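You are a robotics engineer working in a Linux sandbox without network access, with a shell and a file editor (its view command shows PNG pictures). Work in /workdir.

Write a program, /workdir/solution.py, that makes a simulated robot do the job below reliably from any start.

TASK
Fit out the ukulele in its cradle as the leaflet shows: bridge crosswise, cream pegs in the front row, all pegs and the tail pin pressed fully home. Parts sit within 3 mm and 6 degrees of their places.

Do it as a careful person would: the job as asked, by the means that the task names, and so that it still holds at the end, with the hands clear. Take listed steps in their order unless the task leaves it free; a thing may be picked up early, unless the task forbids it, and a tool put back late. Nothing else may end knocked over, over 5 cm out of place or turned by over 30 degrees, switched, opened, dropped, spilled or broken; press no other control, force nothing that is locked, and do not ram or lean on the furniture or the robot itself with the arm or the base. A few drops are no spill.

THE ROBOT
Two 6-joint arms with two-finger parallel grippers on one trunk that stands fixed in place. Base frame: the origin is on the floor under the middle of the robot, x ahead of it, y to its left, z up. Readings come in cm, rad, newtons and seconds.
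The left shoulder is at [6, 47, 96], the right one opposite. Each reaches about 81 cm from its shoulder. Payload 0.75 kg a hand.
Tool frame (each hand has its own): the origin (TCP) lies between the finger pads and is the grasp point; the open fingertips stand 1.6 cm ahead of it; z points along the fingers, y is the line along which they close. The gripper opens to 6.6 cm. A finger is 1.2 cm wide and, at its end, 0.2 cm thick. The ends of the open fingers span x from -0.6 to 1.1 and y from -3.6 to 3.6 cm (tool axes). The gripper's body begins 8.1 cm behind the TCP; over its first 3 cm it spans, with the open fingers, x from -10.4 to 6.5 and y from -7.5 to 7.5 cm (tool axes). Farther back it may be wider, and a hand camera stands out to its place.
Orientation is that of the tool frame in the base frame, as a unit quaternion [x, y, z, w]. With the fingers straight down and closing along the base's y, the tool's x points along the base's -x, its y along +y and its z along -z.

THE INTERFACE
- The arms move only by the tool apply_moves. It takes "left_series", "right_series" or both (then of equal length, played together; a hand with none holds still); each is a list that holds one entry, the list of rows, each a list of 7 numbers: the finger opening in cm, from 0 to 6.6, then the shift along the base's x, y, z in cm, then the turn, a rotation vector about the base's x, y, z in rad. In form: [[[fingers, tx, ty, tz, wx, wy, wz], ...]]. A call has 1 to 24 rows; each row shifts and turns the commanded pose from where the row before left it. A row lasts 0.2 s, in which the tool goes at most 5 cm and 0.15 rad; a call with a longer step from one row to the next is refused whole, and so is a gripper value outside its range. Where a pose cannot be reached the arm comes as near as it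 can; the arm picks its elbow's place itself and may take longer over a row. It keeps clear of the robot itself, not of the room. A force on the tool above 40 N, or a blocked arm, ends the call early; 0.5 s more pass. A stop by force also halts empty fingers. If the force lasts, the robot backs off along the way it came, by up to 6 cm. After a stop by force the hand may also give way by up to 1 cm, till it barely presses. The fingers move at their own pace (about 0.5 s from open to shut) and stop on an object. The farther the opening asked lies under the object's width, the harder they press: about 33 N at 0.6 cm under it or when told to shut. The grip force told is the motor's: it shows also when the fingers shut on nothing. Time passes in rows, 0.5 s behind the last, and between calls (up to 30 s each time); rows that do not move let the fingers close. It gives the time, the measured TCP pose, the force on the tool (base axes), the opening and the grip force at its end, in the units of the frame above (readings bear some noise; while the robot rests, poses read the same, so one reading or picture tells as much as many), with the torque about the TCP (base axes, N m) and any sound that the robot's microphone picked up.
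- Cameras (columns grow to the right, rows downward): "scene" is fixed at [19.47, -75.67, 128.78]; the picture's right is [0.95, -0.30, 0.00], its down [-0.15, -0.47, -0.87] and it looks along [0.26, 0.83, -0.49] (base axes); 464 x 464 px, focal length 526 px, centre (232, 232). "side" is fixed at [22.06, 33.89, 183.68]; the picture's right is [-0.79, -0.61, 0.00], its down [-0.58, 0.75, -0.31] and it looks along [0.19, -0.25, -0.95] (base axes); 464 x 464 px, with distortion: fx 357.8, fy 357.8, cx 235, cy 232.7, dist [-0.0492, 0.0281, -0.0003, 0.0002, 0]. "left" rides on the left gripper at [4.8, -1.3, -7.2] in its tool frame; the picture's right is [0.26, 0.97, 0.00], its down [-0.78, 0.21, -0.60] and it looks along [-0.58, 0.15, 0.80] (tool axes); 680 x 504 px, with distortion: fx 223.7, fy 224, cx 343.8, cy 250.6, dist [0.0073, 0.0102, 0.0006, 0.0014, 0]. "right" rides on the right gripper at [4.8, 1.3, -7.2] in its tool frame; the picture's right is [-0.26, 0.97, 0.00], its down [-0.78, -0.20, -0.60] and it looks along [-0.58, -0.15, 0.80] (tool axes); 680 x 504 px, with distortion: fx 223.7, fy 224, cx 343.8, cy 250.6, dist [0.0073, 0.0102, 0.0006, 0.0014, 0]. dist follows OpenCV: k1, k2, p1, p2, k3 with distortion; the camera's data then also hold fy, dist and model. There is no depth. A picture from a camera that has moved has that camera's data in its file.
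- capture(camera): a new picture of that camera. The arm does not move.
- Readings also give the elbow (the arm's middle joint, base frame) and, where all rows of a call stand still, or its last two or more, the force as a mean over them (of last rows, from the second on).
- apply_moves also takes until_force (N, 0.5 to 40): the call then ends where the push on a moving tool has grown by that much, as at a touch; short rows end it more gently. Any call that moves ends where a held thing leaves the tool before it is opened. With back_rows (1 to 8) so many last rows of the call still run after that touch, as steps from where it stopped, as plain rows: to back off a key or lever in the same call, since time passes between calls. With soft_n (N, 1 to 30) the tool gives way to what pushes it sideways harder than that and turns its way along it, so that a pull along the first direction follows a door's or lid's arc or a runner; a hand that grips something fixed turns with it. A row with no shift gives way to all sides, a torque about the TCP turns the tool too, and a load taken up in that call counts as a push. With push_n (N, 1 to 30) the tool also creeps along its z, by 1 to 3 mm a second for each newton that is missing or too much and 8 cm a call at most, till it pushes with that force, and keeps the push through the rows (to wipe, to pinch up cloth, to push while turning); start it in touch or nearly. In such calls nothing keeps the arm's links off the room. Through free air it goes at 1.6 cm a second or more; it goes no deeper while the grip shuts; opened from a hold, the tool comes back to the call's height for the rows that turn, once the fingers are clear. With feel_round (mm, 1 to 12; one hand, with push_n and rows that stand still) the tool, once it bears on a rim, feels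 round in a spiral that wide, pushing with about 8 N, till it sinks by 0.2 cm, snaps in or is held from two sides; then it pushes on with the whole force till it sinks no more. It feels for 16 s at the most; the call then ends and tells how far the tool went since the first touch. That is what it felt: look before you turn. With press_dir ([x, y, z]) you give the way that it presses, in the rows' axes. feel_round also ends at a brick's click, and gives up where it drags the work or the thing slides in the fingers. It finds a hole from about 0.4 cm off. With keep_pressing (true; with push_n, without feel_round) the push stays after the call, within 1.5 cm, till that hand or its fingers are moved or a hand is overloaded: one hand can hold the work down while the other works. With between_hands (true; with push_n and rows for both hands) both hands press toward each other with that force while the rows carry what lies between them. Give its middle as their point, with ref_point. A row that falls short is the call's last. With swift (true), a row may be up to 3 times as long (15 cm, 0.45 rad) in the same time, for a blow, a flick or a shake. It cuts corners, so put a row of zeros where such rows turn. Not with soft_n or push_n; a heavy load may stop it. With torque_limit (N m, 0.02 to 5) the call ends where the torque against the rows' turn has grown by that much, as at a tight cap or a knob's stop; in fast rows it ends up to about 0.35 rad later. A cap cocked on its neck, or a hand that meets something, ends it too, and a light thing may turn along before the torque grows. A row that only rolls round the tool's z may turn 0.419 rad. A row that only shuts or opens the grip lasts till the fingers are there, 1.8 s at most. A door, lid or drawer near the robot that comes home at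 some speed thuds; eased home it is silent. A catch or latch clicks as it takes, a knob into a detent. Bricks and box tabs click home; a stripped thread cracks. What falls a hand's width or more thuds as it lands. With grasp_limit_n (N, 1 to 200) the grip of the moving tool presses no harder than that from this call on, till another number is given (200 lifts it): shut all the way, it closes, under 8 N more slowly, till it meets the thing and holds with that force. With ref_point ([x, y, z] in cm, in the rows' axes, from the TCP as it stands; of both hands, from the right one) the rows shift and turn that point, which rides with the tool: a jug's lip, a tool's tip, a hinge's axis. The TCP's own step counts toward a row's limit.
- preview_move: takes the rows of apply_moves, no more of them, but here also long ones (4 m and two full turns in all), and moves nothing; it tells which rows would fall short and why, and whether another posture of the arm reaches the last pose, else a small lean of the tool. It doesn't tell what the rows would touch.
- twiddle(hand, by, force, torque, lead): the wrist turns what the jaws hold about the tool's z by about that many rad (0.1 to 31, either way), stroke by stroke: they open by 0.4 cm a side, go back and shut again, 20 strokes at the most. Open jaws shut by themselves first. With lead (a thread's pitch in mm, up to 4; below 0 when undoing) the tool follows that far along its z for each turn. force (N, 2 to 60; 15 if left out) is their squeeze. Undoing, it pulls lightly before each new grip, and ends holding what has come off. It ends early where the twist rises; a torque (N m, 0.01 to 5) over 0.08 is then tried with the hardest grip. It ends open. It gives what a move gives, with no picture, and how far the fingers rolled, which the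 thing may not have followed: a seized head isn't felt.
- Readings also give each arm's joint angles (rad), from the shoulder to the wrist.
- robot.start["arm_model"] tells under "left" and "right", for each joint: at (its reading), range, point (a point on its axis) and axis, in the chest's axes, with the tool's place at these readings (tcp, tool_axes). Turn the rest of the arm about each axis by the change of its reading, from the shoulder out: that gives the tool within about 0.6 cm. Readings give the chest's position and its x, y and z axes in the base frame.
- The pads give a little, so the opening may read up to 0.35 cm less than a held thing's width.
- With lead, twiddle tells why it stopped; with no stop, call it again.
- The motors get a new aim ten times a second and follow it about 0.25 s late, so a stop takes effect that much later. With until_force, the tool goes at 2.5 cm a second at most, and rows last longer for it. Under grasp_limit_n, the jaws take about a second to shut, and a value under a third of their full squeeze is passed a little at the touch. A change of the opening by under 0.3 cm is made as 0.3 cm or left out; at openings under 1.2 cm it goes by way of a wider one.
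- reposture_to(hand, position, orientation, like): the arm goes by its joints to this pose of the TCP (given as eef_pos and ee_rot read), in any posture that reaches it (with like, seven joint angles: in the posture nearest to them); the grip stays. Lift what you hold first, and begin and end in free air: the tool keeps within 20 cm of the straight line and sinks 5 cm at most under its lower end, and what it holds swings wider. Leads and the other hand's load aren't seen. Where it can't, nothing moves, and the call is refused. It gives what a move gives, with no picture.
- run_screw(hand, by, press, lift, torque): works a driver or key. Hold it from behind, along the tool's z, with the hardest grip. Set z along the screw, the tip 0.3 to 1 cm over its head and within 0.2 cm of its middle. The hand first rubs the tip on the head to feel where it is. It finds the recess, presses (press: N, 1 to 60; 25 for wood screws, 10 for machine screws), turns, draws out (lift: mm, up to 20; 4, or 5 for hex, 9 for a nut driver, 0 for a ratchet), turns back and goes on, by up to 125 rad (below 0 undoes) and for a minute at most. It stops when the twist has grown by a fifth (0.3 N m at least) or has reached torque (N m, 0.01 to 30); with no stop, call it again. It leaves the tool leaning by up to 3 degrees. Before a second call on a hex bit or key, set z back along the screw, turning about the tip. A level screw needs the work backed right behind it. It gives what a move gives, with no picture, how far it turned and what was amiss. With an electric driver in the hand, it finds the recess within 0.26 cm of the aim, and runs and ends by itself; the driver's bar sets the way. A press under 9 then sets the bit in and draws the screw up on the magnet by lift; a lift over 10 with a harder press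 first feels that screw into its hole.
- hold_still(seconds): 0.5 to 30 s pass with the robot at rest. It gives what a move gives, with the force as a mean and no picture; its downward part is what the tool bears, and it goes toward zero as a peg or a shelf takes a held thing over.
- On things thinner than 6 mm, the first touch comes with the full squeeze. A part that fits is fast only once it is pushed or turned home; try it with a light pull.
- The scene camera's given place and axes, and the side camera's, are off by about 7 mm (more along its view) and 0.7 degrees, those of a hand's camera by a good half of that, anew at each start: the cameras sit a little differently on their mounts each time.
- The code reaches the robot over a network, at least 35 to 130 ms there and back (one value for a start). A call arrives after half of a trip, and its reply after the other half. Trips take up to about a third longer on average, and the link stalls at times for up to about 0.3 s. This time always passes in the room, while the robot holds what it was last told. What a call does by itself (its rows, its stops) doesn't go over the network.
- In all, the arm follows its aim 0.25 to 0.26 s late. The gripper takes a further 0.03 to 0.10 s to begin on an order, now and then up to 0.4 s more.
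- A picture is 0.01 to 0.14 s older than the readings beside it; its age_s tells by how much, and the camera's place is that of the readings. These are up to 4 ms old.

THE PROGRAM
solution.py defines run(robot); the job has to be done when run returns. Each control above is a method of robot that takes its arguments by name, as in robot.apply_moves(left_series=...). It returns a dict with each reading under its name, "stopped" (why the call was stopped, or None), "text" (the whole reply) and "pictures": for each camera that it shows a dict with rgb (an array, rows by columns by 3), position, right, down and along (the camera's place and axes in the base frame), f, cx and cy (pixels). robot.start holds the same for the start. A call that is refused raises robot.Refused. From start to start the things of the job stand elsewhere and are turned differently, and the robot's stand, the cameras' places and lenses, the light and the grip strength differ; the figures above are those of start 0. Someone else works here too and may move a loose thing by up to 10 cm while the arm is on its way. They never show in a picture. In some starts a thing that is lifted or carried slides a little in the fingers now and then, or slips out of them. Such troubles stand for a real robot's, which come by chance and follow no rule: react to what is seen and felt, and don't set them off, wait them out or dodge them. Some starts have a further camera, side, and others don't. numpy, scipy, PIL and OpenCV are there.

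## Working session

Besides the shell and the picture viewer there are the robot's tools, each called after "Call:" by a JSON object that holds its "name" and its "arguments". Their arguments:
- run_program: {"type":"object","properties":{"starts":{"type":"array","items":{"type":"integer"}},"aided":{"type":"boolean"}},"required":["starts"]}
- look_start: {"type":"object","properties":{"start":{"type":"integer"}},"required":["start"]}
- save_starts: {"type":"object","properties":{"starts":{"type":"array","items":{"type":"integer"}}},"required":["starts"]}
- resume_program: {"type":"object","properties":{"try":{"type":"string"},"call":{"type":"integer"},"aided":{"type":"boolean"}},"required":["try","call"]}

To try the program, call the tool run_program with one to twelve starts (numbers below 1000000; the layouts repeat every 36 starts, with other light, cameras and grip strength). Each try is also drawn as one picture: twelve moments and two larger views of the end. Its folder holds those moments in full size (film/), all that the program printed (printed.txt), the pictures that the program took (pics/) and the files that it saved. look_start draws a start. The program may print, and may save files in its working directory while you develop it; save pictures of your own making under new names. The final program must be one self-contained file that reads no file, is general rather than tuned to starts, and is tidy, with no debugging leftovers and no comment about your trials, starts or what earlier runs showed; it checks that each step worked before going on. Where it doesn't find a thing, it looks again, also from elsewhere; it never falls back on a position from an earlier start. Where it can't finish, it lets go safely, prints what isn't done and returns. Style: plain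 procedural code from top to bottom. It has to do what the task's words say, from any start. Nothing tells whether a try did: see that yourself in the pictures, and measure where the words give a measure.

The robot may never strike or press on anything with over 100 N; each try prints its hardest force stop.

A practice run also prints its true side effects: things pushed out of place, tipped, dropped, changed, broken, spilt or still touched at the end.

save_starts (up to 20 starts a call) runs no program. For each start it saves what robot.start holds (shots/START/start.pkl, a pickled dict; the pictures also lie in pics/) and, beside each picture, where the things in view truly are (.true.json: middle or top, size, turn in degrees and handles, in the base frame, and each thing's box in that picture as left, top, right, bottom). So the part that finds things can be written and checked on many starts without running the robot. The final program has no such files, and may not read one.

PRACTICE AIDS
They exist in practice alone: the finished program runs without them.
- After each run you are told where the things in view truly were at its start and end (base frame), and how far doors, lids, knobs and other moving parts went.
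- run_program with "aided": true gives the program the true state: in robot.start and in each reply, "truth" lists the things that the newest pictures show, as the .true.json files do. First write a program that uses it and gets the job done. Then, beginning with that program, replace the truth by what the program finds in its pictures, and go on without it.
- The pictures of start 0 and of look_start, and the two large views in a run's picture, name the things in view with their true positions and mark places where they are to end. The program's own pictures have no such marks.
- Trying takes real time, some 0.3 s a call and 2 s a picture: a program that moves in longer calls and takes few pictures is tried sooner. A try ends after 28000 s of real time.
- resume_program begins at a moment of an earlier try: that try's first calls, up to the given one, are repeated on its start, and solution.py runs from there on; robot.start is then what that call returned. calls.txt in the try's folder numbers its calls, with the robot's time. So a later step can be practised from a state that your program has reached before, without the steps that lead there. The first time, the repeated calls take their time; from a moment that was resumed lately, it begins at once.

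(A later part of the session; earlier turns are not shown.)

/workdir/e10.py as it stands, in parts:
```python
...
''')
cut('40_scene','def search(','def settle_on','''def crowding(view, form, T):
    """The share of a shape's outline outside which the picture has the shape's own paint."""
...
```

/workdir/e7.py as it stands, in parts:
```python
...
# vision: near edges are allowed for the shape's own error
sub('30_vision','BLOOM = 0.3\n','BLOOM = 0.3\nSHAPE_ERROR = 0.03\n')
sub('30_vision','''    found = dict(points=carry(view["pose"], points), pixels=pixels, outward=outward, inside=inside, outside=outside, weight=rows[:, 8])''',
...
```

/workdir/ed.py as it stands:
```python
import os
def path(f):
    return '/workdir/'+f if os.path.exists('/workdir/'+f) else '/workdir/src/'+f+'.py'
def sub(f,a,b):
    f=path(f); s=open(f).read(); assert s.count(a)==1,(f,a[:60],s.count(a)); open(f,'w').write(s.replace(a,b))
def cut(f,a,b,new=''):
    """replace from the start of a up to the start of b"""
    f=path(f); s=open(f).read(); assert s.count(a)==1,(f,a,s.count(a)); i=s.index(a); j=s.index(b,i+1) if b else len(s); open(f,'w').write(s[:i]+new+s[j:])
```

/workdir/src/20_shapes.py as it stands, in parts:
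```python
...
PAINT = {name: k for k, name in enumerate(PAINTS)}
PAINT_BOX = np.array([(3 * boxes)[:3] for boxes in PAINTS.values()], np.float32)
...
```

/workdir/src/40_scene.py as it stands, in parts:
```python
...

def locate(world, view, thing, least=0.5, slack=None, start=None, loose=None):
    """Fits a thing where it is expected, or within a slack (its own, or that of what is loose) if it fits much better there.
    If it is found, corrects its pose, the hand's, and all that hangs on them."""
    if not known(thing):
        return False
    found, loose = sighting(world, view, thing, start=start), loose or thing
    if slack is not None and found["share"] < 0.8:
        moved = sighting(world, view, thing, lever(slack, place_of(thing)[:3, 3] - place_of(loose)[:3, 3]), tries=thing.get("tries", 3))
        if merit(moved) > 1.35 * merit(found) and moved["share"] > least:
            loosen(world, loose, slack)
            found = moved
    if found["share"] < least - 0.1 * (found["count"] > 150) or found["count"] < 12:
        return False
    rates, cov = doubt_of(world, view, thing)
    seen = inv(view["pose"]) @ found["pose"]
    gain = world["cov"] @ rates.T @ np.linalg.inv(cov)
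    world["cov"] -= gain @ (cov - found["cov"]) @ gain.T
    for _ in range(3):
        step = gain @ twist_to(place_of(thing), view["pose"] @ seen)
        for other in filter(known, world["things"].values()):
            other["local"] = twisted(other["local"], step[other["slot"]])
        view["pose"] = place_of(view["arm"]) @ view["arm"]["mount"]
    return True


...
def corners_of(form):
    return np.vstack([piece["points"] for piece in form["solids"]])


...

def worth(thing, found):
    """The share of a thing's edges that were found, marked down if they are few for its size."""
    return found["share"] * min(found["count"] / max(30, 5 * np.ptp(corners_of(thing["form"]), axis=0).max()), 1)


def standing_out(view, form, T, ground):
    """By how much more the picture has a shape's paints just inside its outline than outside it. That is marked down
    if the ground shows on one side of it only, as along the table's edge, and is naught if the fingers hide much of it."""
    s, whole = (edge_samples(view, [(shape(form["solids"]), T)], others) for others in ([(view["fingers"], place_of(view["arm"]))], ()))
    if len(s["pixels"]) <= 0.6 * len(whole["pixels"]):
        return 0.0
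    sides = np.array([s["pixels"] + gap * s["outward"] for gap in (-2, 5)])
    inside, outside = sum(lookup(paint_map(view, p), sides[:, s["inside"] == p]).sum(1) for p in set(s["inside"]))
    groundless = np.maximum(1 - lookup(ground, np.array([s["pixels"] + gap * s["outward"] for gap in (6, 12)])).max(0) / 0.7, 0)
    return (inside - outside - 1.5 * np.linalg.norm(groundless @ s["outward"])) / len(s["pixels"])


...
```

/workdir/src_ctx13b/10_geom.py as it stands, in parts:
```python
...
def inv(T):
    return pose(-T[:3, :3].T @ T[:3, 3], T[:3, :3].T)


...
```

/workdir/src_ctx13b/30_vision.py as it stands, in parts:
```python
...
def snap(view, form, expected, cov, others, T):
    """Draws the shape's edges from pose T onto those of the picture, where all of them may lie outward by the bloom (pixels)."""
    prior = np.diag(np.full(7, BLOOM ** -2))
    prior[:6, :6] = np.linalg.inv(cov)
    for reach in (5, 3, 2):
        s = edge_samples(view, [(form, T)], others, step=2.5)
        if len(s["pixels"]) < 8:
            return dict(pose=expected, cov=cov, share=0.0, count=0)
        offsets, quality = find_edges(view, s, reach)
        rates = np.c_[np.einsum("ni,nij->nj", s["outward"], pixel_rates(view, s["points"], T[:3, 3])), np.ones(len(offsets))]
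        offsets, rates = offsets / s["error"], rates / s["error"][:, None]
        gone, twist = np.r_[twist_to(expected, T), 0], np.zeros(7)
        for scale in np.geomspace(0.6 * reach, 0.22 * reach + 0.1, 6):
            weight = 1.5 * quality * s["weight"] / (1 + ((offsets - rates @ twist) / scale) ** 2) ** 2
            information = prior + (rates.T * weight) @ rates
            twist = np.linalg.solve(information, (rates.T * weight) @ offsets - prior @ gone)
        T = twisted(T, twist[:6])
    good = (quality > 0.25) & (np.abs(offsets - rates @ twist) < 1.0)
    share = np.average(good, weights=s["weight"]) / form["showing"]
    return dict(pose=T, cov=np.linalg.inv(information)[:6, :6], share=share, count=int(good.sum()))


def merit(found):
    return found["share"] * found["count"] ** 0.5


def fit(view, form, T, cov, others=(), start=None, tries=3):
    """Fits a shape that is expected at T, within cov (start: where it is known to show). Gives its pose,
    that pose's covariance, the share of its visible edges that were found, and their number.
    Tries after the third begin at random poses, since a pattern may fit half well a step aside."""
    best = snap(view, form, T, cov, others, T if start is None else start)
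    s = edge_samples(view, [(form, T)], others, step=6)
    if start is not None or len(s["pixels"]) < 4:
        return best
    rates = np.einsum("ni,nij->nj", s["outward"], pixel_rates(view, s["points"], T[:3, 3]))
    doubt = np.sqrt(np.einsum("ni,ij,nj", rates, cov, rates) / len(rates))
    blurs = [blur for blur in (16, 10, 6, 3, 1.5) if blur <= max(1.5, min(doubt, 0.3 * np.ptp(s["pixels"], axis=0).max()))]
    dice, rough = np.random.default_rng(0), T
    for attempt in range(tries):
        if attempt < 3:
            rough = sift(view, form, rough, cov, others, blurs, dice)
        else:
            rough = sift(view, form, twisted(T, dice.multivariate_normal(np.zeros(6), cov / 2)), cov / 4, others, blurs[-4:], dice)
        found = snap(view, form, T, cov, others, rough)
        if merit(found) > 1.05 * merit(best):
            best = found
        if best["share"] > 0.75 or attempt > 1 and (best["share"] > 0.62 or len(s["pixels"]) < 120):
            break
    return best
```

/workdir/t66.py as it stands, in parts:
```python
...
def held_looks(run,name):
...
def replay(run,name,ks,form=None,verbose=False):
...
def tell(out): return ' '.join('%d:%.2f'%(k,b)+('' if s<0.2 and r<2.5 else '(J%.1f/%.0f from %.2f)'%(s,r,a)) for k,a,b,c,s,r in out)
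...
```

View /workdir/v/a.png

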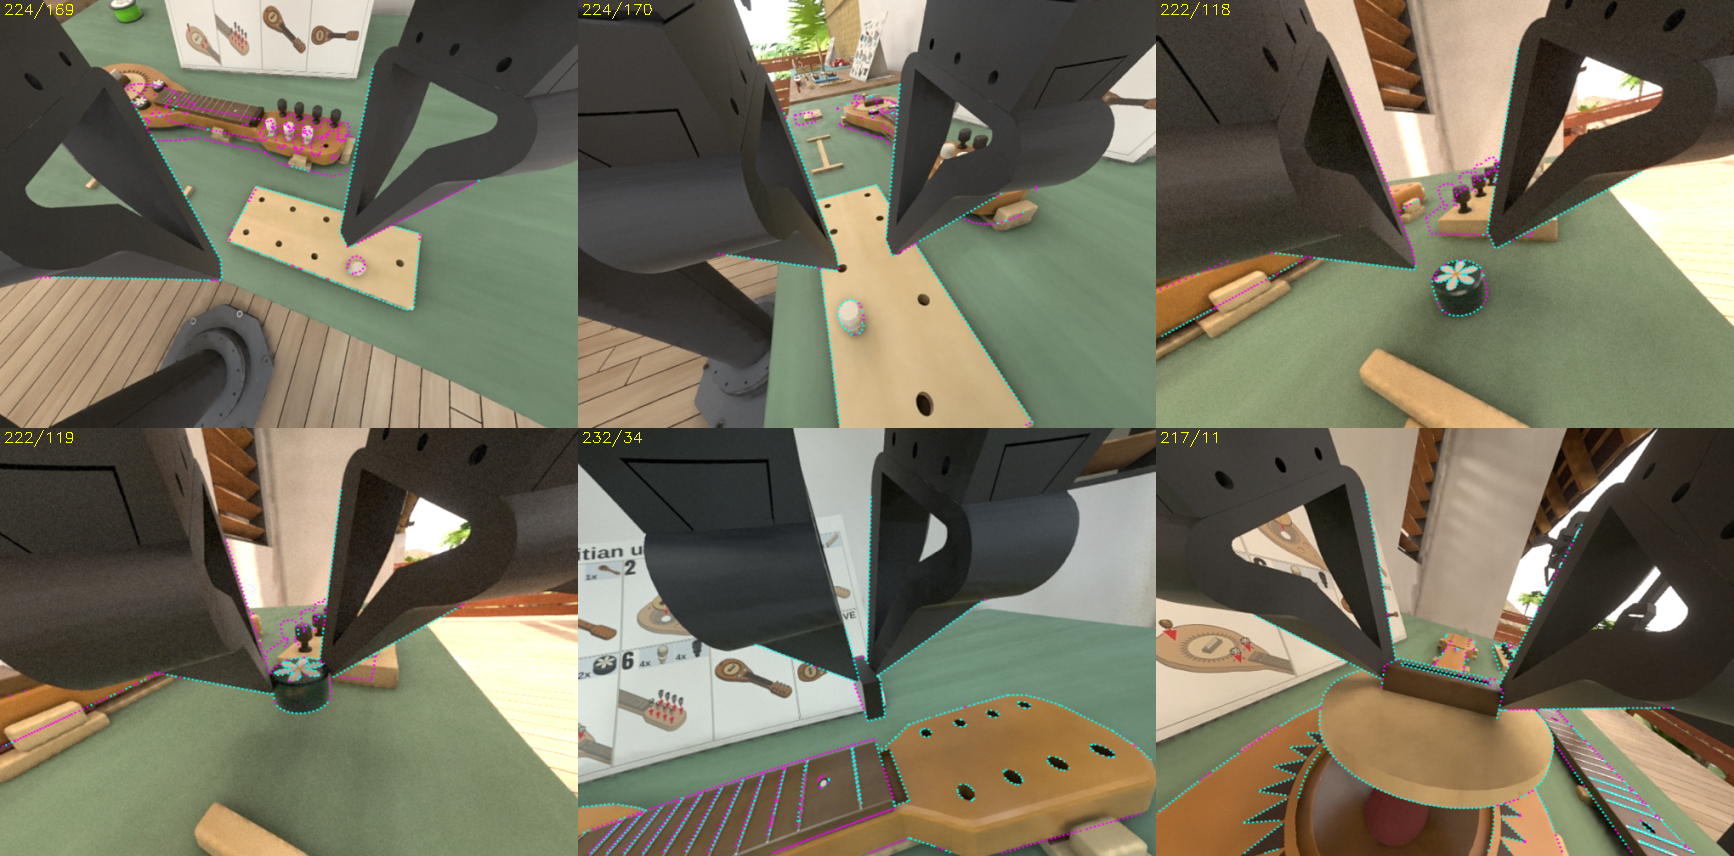

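```bash
cd /workdir; python3 - <<'EOF'
from ed import *
sub('40_scene','''def locate(world, view, thing, least=0.5, slack=None, start=None, loose=None):
    """Fits a thing where it is expected, or within a slack (its own, or that of what is loose) if it fits much better there.
    If it is found, corrects its pose, the hand's, and all that hangs on them."""
''','''def worth(thing, found):
    """The share of a thing's edges that were found, marked down if they are few for its size."""
    return found["share"] * min(found["count"] / max(30, 5 * np.ptp(corners_of(thing["form"]), axis=0).max()), 1)


def locate(world, view, thing, least=0.5, slack=None, start=None, loose=None):
    """Fits a thing where it is expected, or within a slack (its own, or that of what is loose) if it fits much better there,
    and the better the less likely that is. If it is found, corrects its pose, the hand's, and all that hangs on them."""
''')
sub('40_scene','''def worth(thing, found):
    """The share of a thing's edges that were found, marked down if they are few for its size."""
    return found["share"] * min(found["count"] / max(30, 5 * np.ptp(corners_of(thing["form"]), axis=0).max()), 1)


def standing_out''','''def standing_out''')
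sub('40_scene','''        if merit(moved) > 1.35 * merit(found) and moved["share"] > least:
''','''        if merit(moved) > 1.35 * merit(found) and worth(thing, moved) > 0.2 and moved["share"] > least + 0.1 * max(moved["off"] - 2, 0):
''')
sub('30_vision','''return dict(pose=expected, cov=cov, share=0.0, count=0)''','''return dict(pose=expected, cov=cov, share=0.0, count=0, off=0.0)''')
sub('30_vision','''    return dict(pose=T, cov=np.linalg.inv(information)[:6, :6], share=share, count=int(good.sum()))''',
'''    return dict(pose=T, cov=np.linalg.inv(information)[:6, :6], share=share, count=int(good.sum()), off=np.sqrt(gone @ prior @ gone))''')
sub('30_vision','''    """Fits a shape that is expected at T, within cov (start: where it is known to show). Gives its pose,
    that pose's covariance, the share of its visible edges that were found, and their number.
''','''    """Fits a shape that is expected at T, within cov (start: where it is known to show). Gives its pose, that pose's covariance,
    the share of its visible edges that were found, their number, and by how many deviations the pose is off T.
''')
EOF
cat > t79.py <<'EOF'
from t66 import *
OLD=PAINT_BOX.copy(); c=PAINT['cream']
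boxes=[None,[(0.20,0.36),(-0.10,0.14),(-0.9,-0.15)],[(0.20,0.48),(-0.16,0.14),(-1.0,-0.15)]]
for run in sys.argv[1:]:
    for ks in held_looks(run,'saddle')[:1]:
        for b in boxes:
            PAINT_BOX[:]=OLD
            if b: PAINT_BOX[c,1]=b
            print(run[9:],tell(replay(run,'saddle',ks[:7])),flush=True)
EOF
(python3 t79.py 039_start258 039_start257 039_start261 039_start263 038_start231 038_start223 037_start216 > /tmp/r1.txt &); python3 t79.py 039_start271 039_start256 038_start233 038_start228 038_start219 037_start239 037_start232; sleep 5; cat /tmp/r1.txt
```

```text
271 40:0.52 41:0.74(J0.8/2 from 0.52) 42:0.71 43:0.94(J0.2/6 from 0.74) 44:0.89 45:0.83
271 40:0.79(J0.5/3 from 0.78) 41:0.78(J0.5/3 from 0.62) 42:0.84 43:0.82 44:0.82 45:0.78
271 40:0.78(J0.5/3 from 0.75) 41:0.79(J0.4/3 from 0.59) 42:0.82 43:0.94 44:0.86 45:0.93
256 77:0.56 78:0.78 79:0.72 80:0.74 81:0.73
256 77:0.83 78:0.85 79:0.82 80:0.87 81:0.88
256 77:0.83 78:0.89 79:0.82 80:0.87 81:0.88
233 134:0.43 135:0.85(J0.8/6 from 0.39) 136:0.84 137:0.88 138:0.67
233 134:0.47 135:0.91(J0.8/6 from 0.49) 136:0.90 137:0.95 138:0.85(J0.2/6 from 0.63)
233 134:0.47 135:0.84(J0.8/6 from 0.57) 136:0.88 137:0.97 138:0.89(J0.1/6 from 0.50)
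228 42:0.15 43:0.66(J0.7/5 from 0.27) 44:0.77 45:0.77 46:0.62
228 42:0.77(J0.7/5 from 0.38) 43:0.74 44:0.84 45:0.77 46:0.61
228 42:0.75(J0.7/5 from 0.31) 43:0.75 44:0.84 45:0.83 46:0.71(J0.1/5 from 0.58)
219 42:0.65(J0.7/6 from 0.54) 43:0.59 44:0.71(J0.2/4 from 0.75) 45:0.76 46:0.73 47:0.73 48:0.77
219 42:0.94(J0.7/6 from 0.60) 43:0.77 44:0.84(J0.2/4 from 0.82) 45:0.85 46:0.84 47:0.88 48:0.87
219 42:0.97(J0.7/6 from 0.60) 43:0.76 44:0.84(J0.2/4 from 0.85) 45:0.93 46:0.84 47:0.92 48:0.93
239 47:0.89 48:0.78 49:0.78 50:0.82 51:0.67
239 47:0.80 48:0.72 49:0.81 50:0.89 51:0.94
239 47:0.80 48:0.70 49:0.83 50:0.89 51:0.94
232 42:0.89 43:0.95 44:0.92 45:0.91 46:0.88
232 42:0.79 43:0.85 44:0.79 45:0.84 46:0.92
232 42:0.76 43:0.87 44:0.75 45:0.82 46:0.95
258 37:0.39 38:0.86(J2.5/15 from 0.20) 39:0.77 40:0.74(J0.9/7 from 0.64) 41:0.74 42:0.76 43:0.76
258 37:0.83(J0.8/5 from 0.52) 38:0.67 39:0.56 40:0.69 41:0.67 42:0.54 43:0.75
258 37:0.56(J0.2/3 from 0.50) 38:0.24 39:0.48 40:0.54 41:0.51 42:0.38 43:0.45
257 46:0.80(J0.6/7 from 0.46) 47:0.63 48:0.93 49:0.84 50:0.95 51:0.87 52:0.93
257 46:0.46 47:0.67(J0.5/8 from 0.38) 48:0.94 49:0.89 50:0.93 51:0.85 52:0.91
257 46:0.51(J0.2/2 from 0.48) 47:0.69(J0.3/8 from 0.44) 48:0.94 49:0.87 50:0.93 51:0.84 52:0.91
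261 35:0.79(J0.8/6 from 0.57) 36:0.71 37:0.90 38:0.92 39:0.84 40:0.93 41:0.84
261 35:0.83(J0.9/4 from 0.56) 36:0.76 37:0.84 38:0.90 39:0.93(J0.1/3 from 0.76) 40:0.79 41:0.92
261 35:0.54 36:0.76(J0.8/5 from 0.49) 37:0.90 38:0.94 39:0.96(J0.2/3 from 0.79) 40:0.92 41:0.91
263 46:0.28 47:0.69(J0.7/7 from 0.32) 48:0.82 49:0.78 50:0.68
263 46:0.70(J0.8/5 from 0.35) 47:0.68 48:0.84 49:0.87 50:0.73(J0.2/4 from 0.65)
263 46:0.71(J0.8/5 from 0.31) 47:0.65 48:0.82 49:0.87 50:0.80(J0.2/4 from 0.57)
231 42:0.47 43:0.80(J0.6/7 from 0.50) 44:0.77 45:0.77 46:0.77 47:0.85 48:0.80
231 42:0.75(J0.5/4 from 0.67) 43:0.91(J0.3/4 from 0.67) 44:0.76 45:0.82 46:0.82 47:0.88 48:0.82
231 42:0.68(J0.4/4 from 0.67) 43:0.89(J0.4/4 from 0.66) 44:0.76 45:0.79 46:0.79 47:0.86 48:0.80
223 44:0.40(J0.1/11 from 0.44) 45:0.90(J0.7/13 from 0.23) 46:0.74 47:0.82 48:0.68
223 44:0.61 45:0.93(J0.4/7 from 0.58) 46:0.86 47:0.95 48:0.96
223 44:0.74(J0.4/6 from 0.47) 45:0.90(J0.2/1 from 0.82) 46:0.82 47:0.92 48:0.93
216 49:0.84 50:0.78 51:1.00 52:1.00 53:1.00
216 49:0.84 50:0.82 51:0.88 52:0.90 53:1.00
216 49:0.90 50:0.90 51:0.96 52:0.85 53:1.00
```

```bash
cd /workdir && cat src/75_hands.py src/80_job.py
```

```text
# ---------------------------------------------------------------- taking and letting go


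def slackness(part, shift, degrees):
    """The covariance of a held part that may have slid or turned so much between the fingertips."""
    tool = part["on"]["local"]
    cov = spread([shift, min(shift / 4, 0.03), shift], [min(degrees / 3, 2.5), degrees, min(degrees / 2, 4)], tool[:3, :3])
    return lever(cov, place_of(part)[:3, 3] - carry(tool, FINGERTIP))


def held(part):
    return "hand" in part and part["on"] is part["hand"] and part["hand"]["width"] > 0.5 * part["pinched"]


def follow_host(world, view, part):
    """Finds a part's host anew if that is itself a part, which a touch may shift in its seat."""
    if "host" in part["host"]:
        loosen(world, part["host"], spread([0.02, 0.02, 0.005], [0.05, 0.05, 0.3]))
        locate(world, view, part["host"], 0.5, spread([0.15, 0.15, 0.05], [0.6, 0.6, 4]))


def see_held(world, part):
    """A look at a held part and at what lies under it. False if the part is no longer in the hand."""
    if not held(part):
        return False
    view = look(world, part["hand"])
    follow_host(world, view, part)
    loosen(world, part, slackness(part, 0.015, 0.4))
    any(locate(world, view, part, 0.45, slackness(part, *slack)) for slack in ((0.3, 8), (0.7, 20)))
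    return True


def see_standing(world, arm, part):
    """A look at a part that stands free or in its holder."""
    view, holder = look(world, arm), part["on"]
    part["last"] = place_of(part)[:3, 3]
    if not holder.get("stocked"):
        return review(world, view, part)
    shown = sum(locate(world, view, thing) for thing in world["things"].values() if holder is thing or holder is thing["on"])
    if shown and not (in_plain_view(world, view, part) and sighting(world, view, part)["share"] < 0.2):
        return True
    unstock(world, holder)
    return False


def pick(world, part, plan):
    """Takes the part with the planned grip. False if it is not where the plan has it, or is not in the hand afterwards."""
    arm, planned = plan["arm"], place_of(part)
    grip = inv(planned) @ plan["start"] @ plan["grip"]
    call_up(world, arm)
    arm["opening"] = min(plan["width"] + 2 * FINGER_ROOM + 0.2, WIDE_OPEN)
    seen = False
    for height in (5, 1.8):
        travel(world, arm, shifted(place_of(part) @ grip, height * UP))
        seen |= see_standing(world, arm, part)
        if not known(part) or np.any(apart(planned, place_of(part)) > [2, 12]):
            return False
    if not seen:
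        forget(world, part)
        return False
    steer(world, arm, place_of(part) @ grip, 0.18)
    fingers_to(world, arm, 0)
    holder = part["on"]
    part.update(hand=arm, pinched=plan["width"], origins=[dict(pose=place_of(part), drawback=0)] * (holder is world["things"]["table"]))
    off = (inv(arm["local"]) @ place_of(part) @ grip)[:3, 3] * [1, 0, 1]
    put(world, part, arm["local"] @ pose(off) @ inv(grip), np.zeros((6, 6)), arm)
    loosen(world, part, slackness(part, 0.1, 2))
    move(world, arm, shifted(arm["local"], 3 * UP), pace=1.0, free=False)
    if not held(part) and holder.get("stocked"):
        unstock(world, holder)
    return see_held(world, part)


def let_go(world, part, support):
    """Opens the fingers as wide as there is room for, and lifts the hand off the part."""
    arm, heights = part["hand"], widened(height_map(world, part), 0.2)
    relax(world, arm)
    openings = np.minimum(part["pinched"] + np.array([2.5, 1.6, 1.1, 0.7]), WIDE_OPEN)
    roomy = [w for w in openings if headroom(heights, arm["local"][None], *gripper_points(w))[0] > 0]
    put(world, part, place_of(part), spread(0.15, 3), support)
    fingers_to(world, arm, (roomy or openings[-1:])[0])
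    move(world, arm, shifted(arm["local"], 3.5 * UP), pace=1.0, free=False)


# ---------------------------------------------------------------- setting a part into its seat


def seat_of(part, lift=0.0):
    """The part's seat, turned the way round that is nearest to how the part is now."""
    seat = place_of(part["host"]) @ part["seat"]
    yaw = heading(inv(seat) @ place_of(part))
    return seat @ pose(lift * UP) @ spin("z", yaw if is_round(part) else part["alike"] * round(yaw / part["alike"]))


def over_rim(part):
    """How high the points of the part's foot are over the rim of its seat."""
    return carry(inv(seat_of(part, part["depth"])) @ place_of(part), part["foot"])[:, 2]


def off_seat(part):
    """How far the part's foot is aside of its seat."""
    return np.linalg.norm((carry(inv(seat_of(part)) @ place_of(part), part["foot"]) - part["foot"])[:, :2], axis=1).max()


def proud(part):
    return over_rim(part).max() + part["depth"]


def lead_of(part):
    """From where the part is to land to the middle of its seat."""
    seat = seat_of(part)
    return seat[:3, :3] @ (far_side(part["hand"], part, seat) * [*part["lead"], 0])


def caught(part):
    """Whether the whole foot is under the rim. One that shows below the bottom, or short of the middle, is that much higher."""
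    heights, short = over_rim(part), (seat_of(part) - place_of(part))[:3, 3] @ unit(lead_of(part))
    highest = heights.max() + max(-part["depth"] - heights.min(), 0) + max(short, 0) / 2
    return highest < -part["entry"] and off_seat(part) < 0.24 + part["entry"]


def joint_rates(part):
    """How a held part shifts, and turns about the vertical, with each joint."""
    arm = part["hand"]
    points, axes = skeleton(arm["links"], arm["q"])[1:]
    return np.c_[np.cross(axes, place_of(part)[:3, 3] - misreading(arm)[:3] - points), axes[:, 2]].T


def sink(world, part, by, shift=np.zeros(3), yaw=0.0):
    """Lowers a held part by the shoulder alone, while waist and wrist make up the rest of a shift and a turn.
    The elbow, which sticks, is left alone. Tells how far the part came down."""
    arm, before, rates = part["hand"], place_of(part)[2, 3], joint_rates(part)
    aim = arm["aim"].copy()
    aim[FINE_JOINTS] += np.linalg.solve(rates[:, FINE_JOINTS], [*shift, yaw])
    lag = lag_terms(arm, arm["q"], np.ones(6))[SHOULDER] @ arm["lags"][SHOULDER]
    aim[SHOULDER] = arm["q"][SHOULDER] + lag - by / rates[2, SHOULDER]
    send(world, arm, [(arm["aim"] + aim) / 2, aim])
    return before - place_of(part)[2, 3]


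def bottom_out(world, part, most):
    """Lowers a held part till it bears on something, or by that much."""
    push, end = 0.25, place_of(part)[2, 3] - most
    while push < 0.6 and place_of(part)[2, 3] > end and not part["hand"]["astray"]:
        push += 0.15 * (sink(world, part, push) < 0.06)


def line_up(world, part, cant, aside):
    """Brings the held part just over the near side of its seat, far side dipped. Gives the pose in which it is to land."""
    arm = part["hand"]
    for attempt in range(6):
        seat = seat_of(part, part["depth"])
        landing = shifted(canted(arm, part, seat, cant, part["foot"]), aside - lead_of(part))
        hover = shifted(landing, 0.7 * UP + 0.2 * radial(arm, seat))
        miss = twist_to(place_of(part), hover)
        if attempt and np.linalg.norm(miss[:2]) < 0.35 and abs(miss[2]) < 0.35 and np.linalg.norm(miss[3:]) < 1.5 * DEG:
            break
        if over_rim(part).min() < 0.2:
            move(world, arm, shifted(arm["local"], (0.8 - over_rim(part).min()) * UP), pace=0.4, free=False)
        regain(world, arm)
        steer(world, arm, hover @ inv(part["local"]), 0.2)
        if not see_held(world, part):
            break
    return landing


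def feel_in(world, part, landing):
    """Steers the held part down on the landing. From there it slides across the seat till it drops in or gets nowhere."""
    arm, push, stalls, lead = part["hand"], 0.2, 0, lead_of(part)
    for _ in range(30):
        heights = over_rim(part)
        if arm["astray"] or heights.max() < -part["entry"] - 0.18 or stalls > 4 + np.linalg.norm(lead) / 0.06:
            break
        miss = twist_to(place_of(part), shifted(landing, 2 * lead * (stalls > 0)))
        rates = joint_rates(part)[:3, SHOULDER]
        shift = (0.7 * (miss[:3] - min(miss[2], 0) * rates / rates[2])).clip(-0.08, 0.08) * [1, 1, 0]
        came = sink(world, part, max(push, heights.min() / 2), shift, 0 if is_round(part) or stalls else 0.6 * miss[5])
        if came > 0.05:
            push = 0.2
        elif over_rim(part).min() < -0.04 or push > 0.6:
            push, stalls = push + np.clip(part["bearing"] - push, -0.15, 0.15), stalls + 1
        else:
            push += 0.15


def bear_down(world, arm, goal, newtons, rocks=()):
    """Pushes straight down toward the goal, and eases off.
    A cocked peg jams, so till something snaps the wrist rocks to and fro by those degrees."""
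    pushing, aim = move(world, arm, goal, pace=0.3, free=False, newtons=newtons), arm["aim"]
    for degrees in rocks:
        if pushing and "snap" not in world["heard"]:
            end = aim + degrees * DEG * np.eye(6)[PITCH]
            pushing = send(world, arm, [*np.linspace(arm["aim"], end, 4 + int(4 * abs(degrees)))[1:], end])
    relax(world, arm)


def push_in(world, part):
    """Takes a part that has entered its seat as far down as the grip will. False if it has come out again."""
    if not part["pushes"]:
        bottom_out(world, part, over_rim(part).min() + part["depth"] + 0.05)
    for newtons, rocks in part["pushes"]:
        bear_down(world, part["hand"], seat_of(part, 0.2) @ inv(part["local"]), newtons, rocks)
        if "snap" in world["heard"]:
            break
        if see_held(world, part) and over_rim(part).min() > -0.15:
            return False
    return True


def enter(world, part, cant):
    """Offers the held part to its seat, a little farther off the middle each time, till its whole foot is in."""
    for attempt in range(10):
        aside = 0.05 * np.sqrt(attempt) * np.array([np.cos(2.4 * attempt), np.sin(2.4 * attempt), 0])
        landing = line_up(world, part, cant, aside)
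        if held(part):
            feel_in(world, part, landing)
        if not see_held(world, part):
            return False
        if caught(part) and push_in(world, part):
            return True
        if strain(part["hand"], landing @ inv(part["local"])) > HOPELESS:
            break
    return False


def inspect(world, view, part):
    """Measures how high and how straight a part sits in its seat. False if it does not show there."""
    follow_host(world, view, part)
    T = seat_of(part, 0.2) if known(part) else place_of(part["host"]) @ part["seat"]
    put(world, part, T, part["play"] + spread(0, [0, 0, 30 * is_round(part)]), part["host"])
    return locate(world, view, part, 0.55, part["askew"]) and proud(part) > -0.2


def in_seat(part):
    return over_rim(part).min() < -0.15 and off_seat(part) < 0.3


def is_home(part):
    return proud(part) < part["home"] and apart(seat_of(part), place_of(part))[1] < 4.5


def overlook(world, part, roll):
    """A slanting look at a part's seat, with the hand rolled by that many degrees."""
    top = carry(place_of(part["host"]) @ part["seat"], corners_of(part["form"])[:, 2].max() * UP)
    arm, tool = reach_for(world["arms"], top + 4 * UP)
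    tool = tool @ spin("z", roll)
    call_up(world, arm)
    arm["opening"] = WIDE_OPEN
    travel(world, arm, shifted(tool, 3.5 * tool[:3, 0] * [1, 1, 0]))
    return look(world, arm)


def poise(world, thing, point):
    """Brings shut fingertips just over a point of a thing. Gives the hand, and its pose with the fingertips on the base's origin."""
    arm, tool = reach_for(world["arms"], carry(place_of(thing), point))
    axes = tool[:3, :3]
    tool = pose(-axes @ (FINGERTIP - [np.clip(8 * axes[2, 0], -0.45, 0.45), 0, 0]), axes)
    call_up(world, arm)
    arm["opening"] = 0
    travel(world, arm, shifted(tool, carry(place_of(thing), point) + 2 * UP))
    look(world, arm)
    steer(world, arm, shifted(tool, carry(place_of(thing), point) + 0.5 * UP), 0.12)
    look(world, arm)
    return arm, tool


def hold_down(world, thing, point):
    """Parks a hand with its fingertips bearing lightly on a point of a thing."""
    arm, tool = poise(world, thing, point)
    move(world, arm, shifted(tool, carry(place_of(thing), point)), pace=0.3, free=False, newtons=5)
    arm["parked"] = True
    return arm


def press(world, part, newtons):
    """Presses on top of a part with the shut fingers, while the other hand holds the ukulele in its cradle if need be."""
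    top = corners_of(part["form"])[:, 2].max() * UP
    helpers = [hold_down(world, part["host"], point) for point in part.get("holds", ())]
    arm, tool = poise(world, part, top)
    bear_down(world, arm, shifted(tool, carry(seat_of(part, 0.2), top)), newtons, (-1.5, 1.2, -3, 2.4) if part["pushes"] else ())
    for hand in (arm, *helpers):
        move(world, hand, shifted(hand["local"], 2.5 * UP), pace=1.0, free=False)
        fingers_to(world, hand, 4)
        hand["parked"] = False
    return arm


def make_sure(world, part):
    """Checks that a part is home, and presses it while it is in its seat but not home. A push fit is home once it has snapped."""
    arm = part["hand"]
    for newtons in (*part["presses"], None):
        snapped = bool(part["pushes"]) and "snap" in world["heard"]
        seen = inspect(world, look(world, arm), part)
        if part["slotted"] or not (seen or snapped):
            seen = any(inspect(world, overlook(world, part, roll), part) for roll in (80, -80, 40, -40, 0))
        if snapped or seen and is_home(part):
            return True
        if not seen:
            forget(world, part)
        if not seen or not in_seat(part) or newtons is None:
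            return False
        arm = press(world, part, newtons)


def approach(world, part, goal):
    """Brings the held part over the goal, by way of a place from which the hand is placed against the ukulele."""
    arm, over = part["hand"], shifted(goal, (part["depth"] + 1.4) * UP)
    for offset in (part.get("lookout", (0, 0, 4)), (-4.5, 0, 4), (-7, 0, 9)):
        travel(world, arm, shifted(over, offset) @ inv(part["local"]), part)
        if not see_held(world, part):
            return False
        if arm["placed"]:
            break
    travel(world, arm, over @ inv(part["local"]), part)
    return see_held(world, part)


def install(world, part):
    """Carries the held part to its seat, sets it in and lets go. False if it did not get in."""
    goal = best_goal(world, part, seatings(part["hand"], part))
    if not (approach(world, part, goal["pose"]) and enter(world, part, goal["cant"])):
        return False
    let_go(world, part, part["host"])
    return True


# ---------------------------------------------------------------- setting a part down on the table


def bare_spots(world, arm, part):
    """Places in the middle of the table with room for the part, by a fresh picture. Those near the table's edge come last."""
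    call_up(world, arm)
    travel(world, arm, pointing(arm, *STATIONS[arm["name"]][1]), part if part["on"] is arm else None)
    view, level = look(world, arm), place_of(world["things"]["table"])[2, 3]
    spots = np.array([(x, y, level) for x in range(30, 56, 2) for y in range(-24, 25, 2)])
    room = np.linalg.norm(part["foot"], axis=1).max() + 2.2
    rings = np.vstack([at_height(circle(radius, n=16), 0) for radius in np.arange(0.3, room + 0.5, 0.5)])
    ahead = np.array([(x, y, 0) for x in (-6, -8, -10) for y in range(-8, 9, 2)])
    green = paint_map(view, PAINT["table"])
    bare, margin = (lookup(green, project(view, spots[:, None] + probes), cv2.BORDER_CONSTANT).mean(1) for probes in (rings, ahead))
    order, chosen = np.argsort(np.linalg.norm(spots[:, :2] - [42, 0], axis=1) + 25 * np.maximum(0.75 - margin, 0)), []
    for spot in spots[order[bare[order] > bare.max() - 0.03]]:
        chosen += [spot] * all(np.linalg.norm(spot - other) > 5 for other in chosen)
    return chosen


def resting(part, spot, tip, yaws):
    return [dict(pose=pose(spot) @ spin("z", yaw) @ lying(part, tip), drawback=AWKWARD / 2 * bool(tip)) for yaw in yaws]


def plan_relay(world, part):
    """The best plan to stand the part on the table where a hand takes it well to its seat, or else to lay it where it can be stood up."""
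    spots, best = bare_spots(world, reach_for(world["arms"], place_of(part)[:3, 3])[0], part), dict(cost=np.inf)
    for tip, period in part["lies"][:1 + (lean(place_of(part)) > 45)]:
        for spot in spots[:4 if tip else None] if best["cost"] > 1.5 * AWKWARD else ():
            for yaw in range(0, period if tip else part["alike"], 45):
                goals = resting(part, spot, tip, range(yaw, 360, period if tip else part["alike"]))
                plan = dict(plan_transfer(world, part, goals), relay=goals)
                if plan["cost"] < best["cost"]:
                    stood = resting(part, spot, 0, range(0, 360, 15)) if tip else None
                    plan["cost"] += plan_transfer(world, part, stood, goals[0]["pose"])["cost"]
                    best = min(best, plan, key=lambda plan: plan["cost"])
    return best


def set_down(world, part, goals):
    """Stands the held part on the table, in the one of the poses that suits the grip. Keeps hold of it if the hand can't get there."""
    arm, table = part["hand"], world["things"]["table"]
    goal = best_goal(world, part, goals)["pose"]
    travel(world, arm, shifted(goal, 2.5 * UP) @ inv(part["local"]), part)
    for gap in (1.0, 0.7):
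        if not see_held(world, part):
            return False
        regain(world, arm)
        steer(world, arm, shifted(goal, gap * UP) @ inv(part["local"]), 0.25)
    bottom_out(world, part, place_of(part)[2, 3] - goal[2, 3] + 1.8)
    if place_of(part)[2, 3] > goal[2, 3] + 2:
        return False
    let_go(world, part, table)
    loosen(world, part, spread([0.2, 0.2, 0.1], 3))
    return review(world, look(world, arm), part)


def put_aside(world, part):
    """Frees the hand of a part that did not get to its place: puts it back where it stood, or else wherever there is room."""
    move(world, part["hand"], shifted(part["hand"]["local"], 3 * UP), pace=1.0, free=False)
    if part["origins"]:
        set_down(world, part, part["origins"])
    if held(part):
        spots = bare_spots(world, part["hand"], part)
        goals = [goal for spot in spots for tip, _ in part["lies"][:2] for goal in resting(part, spot, tip, range(0, 360, 45))]
        set_down(world, part, goals)


# ---------------------------------------------------------------- the job


def missing(world):
    return [thing for thing in world["things"].values() if not known(thing)]


def accounted_for(part):
    return known(part) and known(part["host"])


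def find(world, part):
    """Looks for a part, and for what it goes into, round where the part last was, then over the whole table.
    At first, what shows from afar where a close look found nothing is passed over."""
    for dx, dy, height in ((0, 0, 9), (-4, 7, 12), (-4, -7, 12), (-9, 0, 16), (6, 0, 12)) if "last" in part else ():
        x, y = np.clip(part["last"][:2] + [dx, dy], *WORK_AREA)
        arm, tool = reach_for(world["arms"], np.array([x, y, TABLE_HEIGHT + 3 + height]))
        call_up(world, arm)
        arm["opening"] = WIDE_OPEN
        travel(world, arm, tool)
        take_stock(world, look(world, arm))
        if accounted_for(part):
            return True
    for jitter in (0, 3, -3):
        part["not at"] = [part["last"]] if "last" in part and not jitter else []
        survey(world, lambda *_: accounted_for(part), jitter)
    return accounted_for(part)


def choose_plan(world, part):
    """Straight to the seat, or by way of the table if no one grip will do."""
    plan = plan_transfer(world, part)
    if plan["cost"] > AWKWARD:
        relay = plan_relay(world, part)
        if relay["cost"] + AWKWARD / 2 < plan["cost"]:
            return relay
    return plan


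def carry_out(world, part, plan):
    """One go at a plan, which ends with the hand empty. True if the part was let go in its seat."""
    arm, world["heard"] = plan["arm"], ""
    part["tried"].append(plan["start"] @ plan["grip"])
    picked = pick(world, part, plan)
    if picked and "relay" in plan:
        set_down(world, part, plan["relay"])
    elif picked and install(world, part):
        return True
    if held(part):
        put_aside(world, part)
    if part["on"] is arm:
        if not held(part):
            move(world, arm, shifted(arm["local"], 3 * UP), pace=1.0, free=False)
        forget(world, part)
        fingers_to(world, arm, WIDE_OPEN)
    return False


def fit_part(world, part):
    """Takes a part to its seat, and starts anew when it goes astray. A push fit that is in its hole is never drawn out again."""
    doubts = 0
    for _ in range(12):
        lost = not known(part)
        if not (accounted_for(part) or find(world, part)):
            return False
        if lost and "hand" in part and in_seat(part):
            part["hand"] = overlook(world, part, 0)["arm"]
        else:
            plan = choose_plan(world, part)
            if plan["cost"] > HOPELESS:
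                doubts += 1
                if doubts > 2:
                    return False
                forget(world, part)
                continue
            if not carry_out(world, part, plan):
                continue
        if make_sure(world, part):
            return True
        if part["pushes"] and known(part) and in_seat(part):
            return False
    return False


def run(robot):
    world = set_up(robot)
    for arm in world["arms"]:
        regain(world, arm)
    survey(world, lambda arm, k: k >= 3 and (arm["name"] == "left" or not missing(world)))
    world["begun"] = True
    for part in world["parts"]:
        host = part["host"]
        part["done"] = host.get("done", True) and fit_part(world, part)
        if part["done"] and "host" in host and not is_home(host):
            del host["done"]
            host["done"] = fit_part(world, host)
        if not known(world["things"]["ukulele"]):
            break
    for arm in world["arms"]:
        park(world, arm)
    undone = [part["name"] for part in world["parts"] if not part.get("done")]
    print("Not done: " + ", ".join(undone) if undone else "The ukulele is fitted out.")
```

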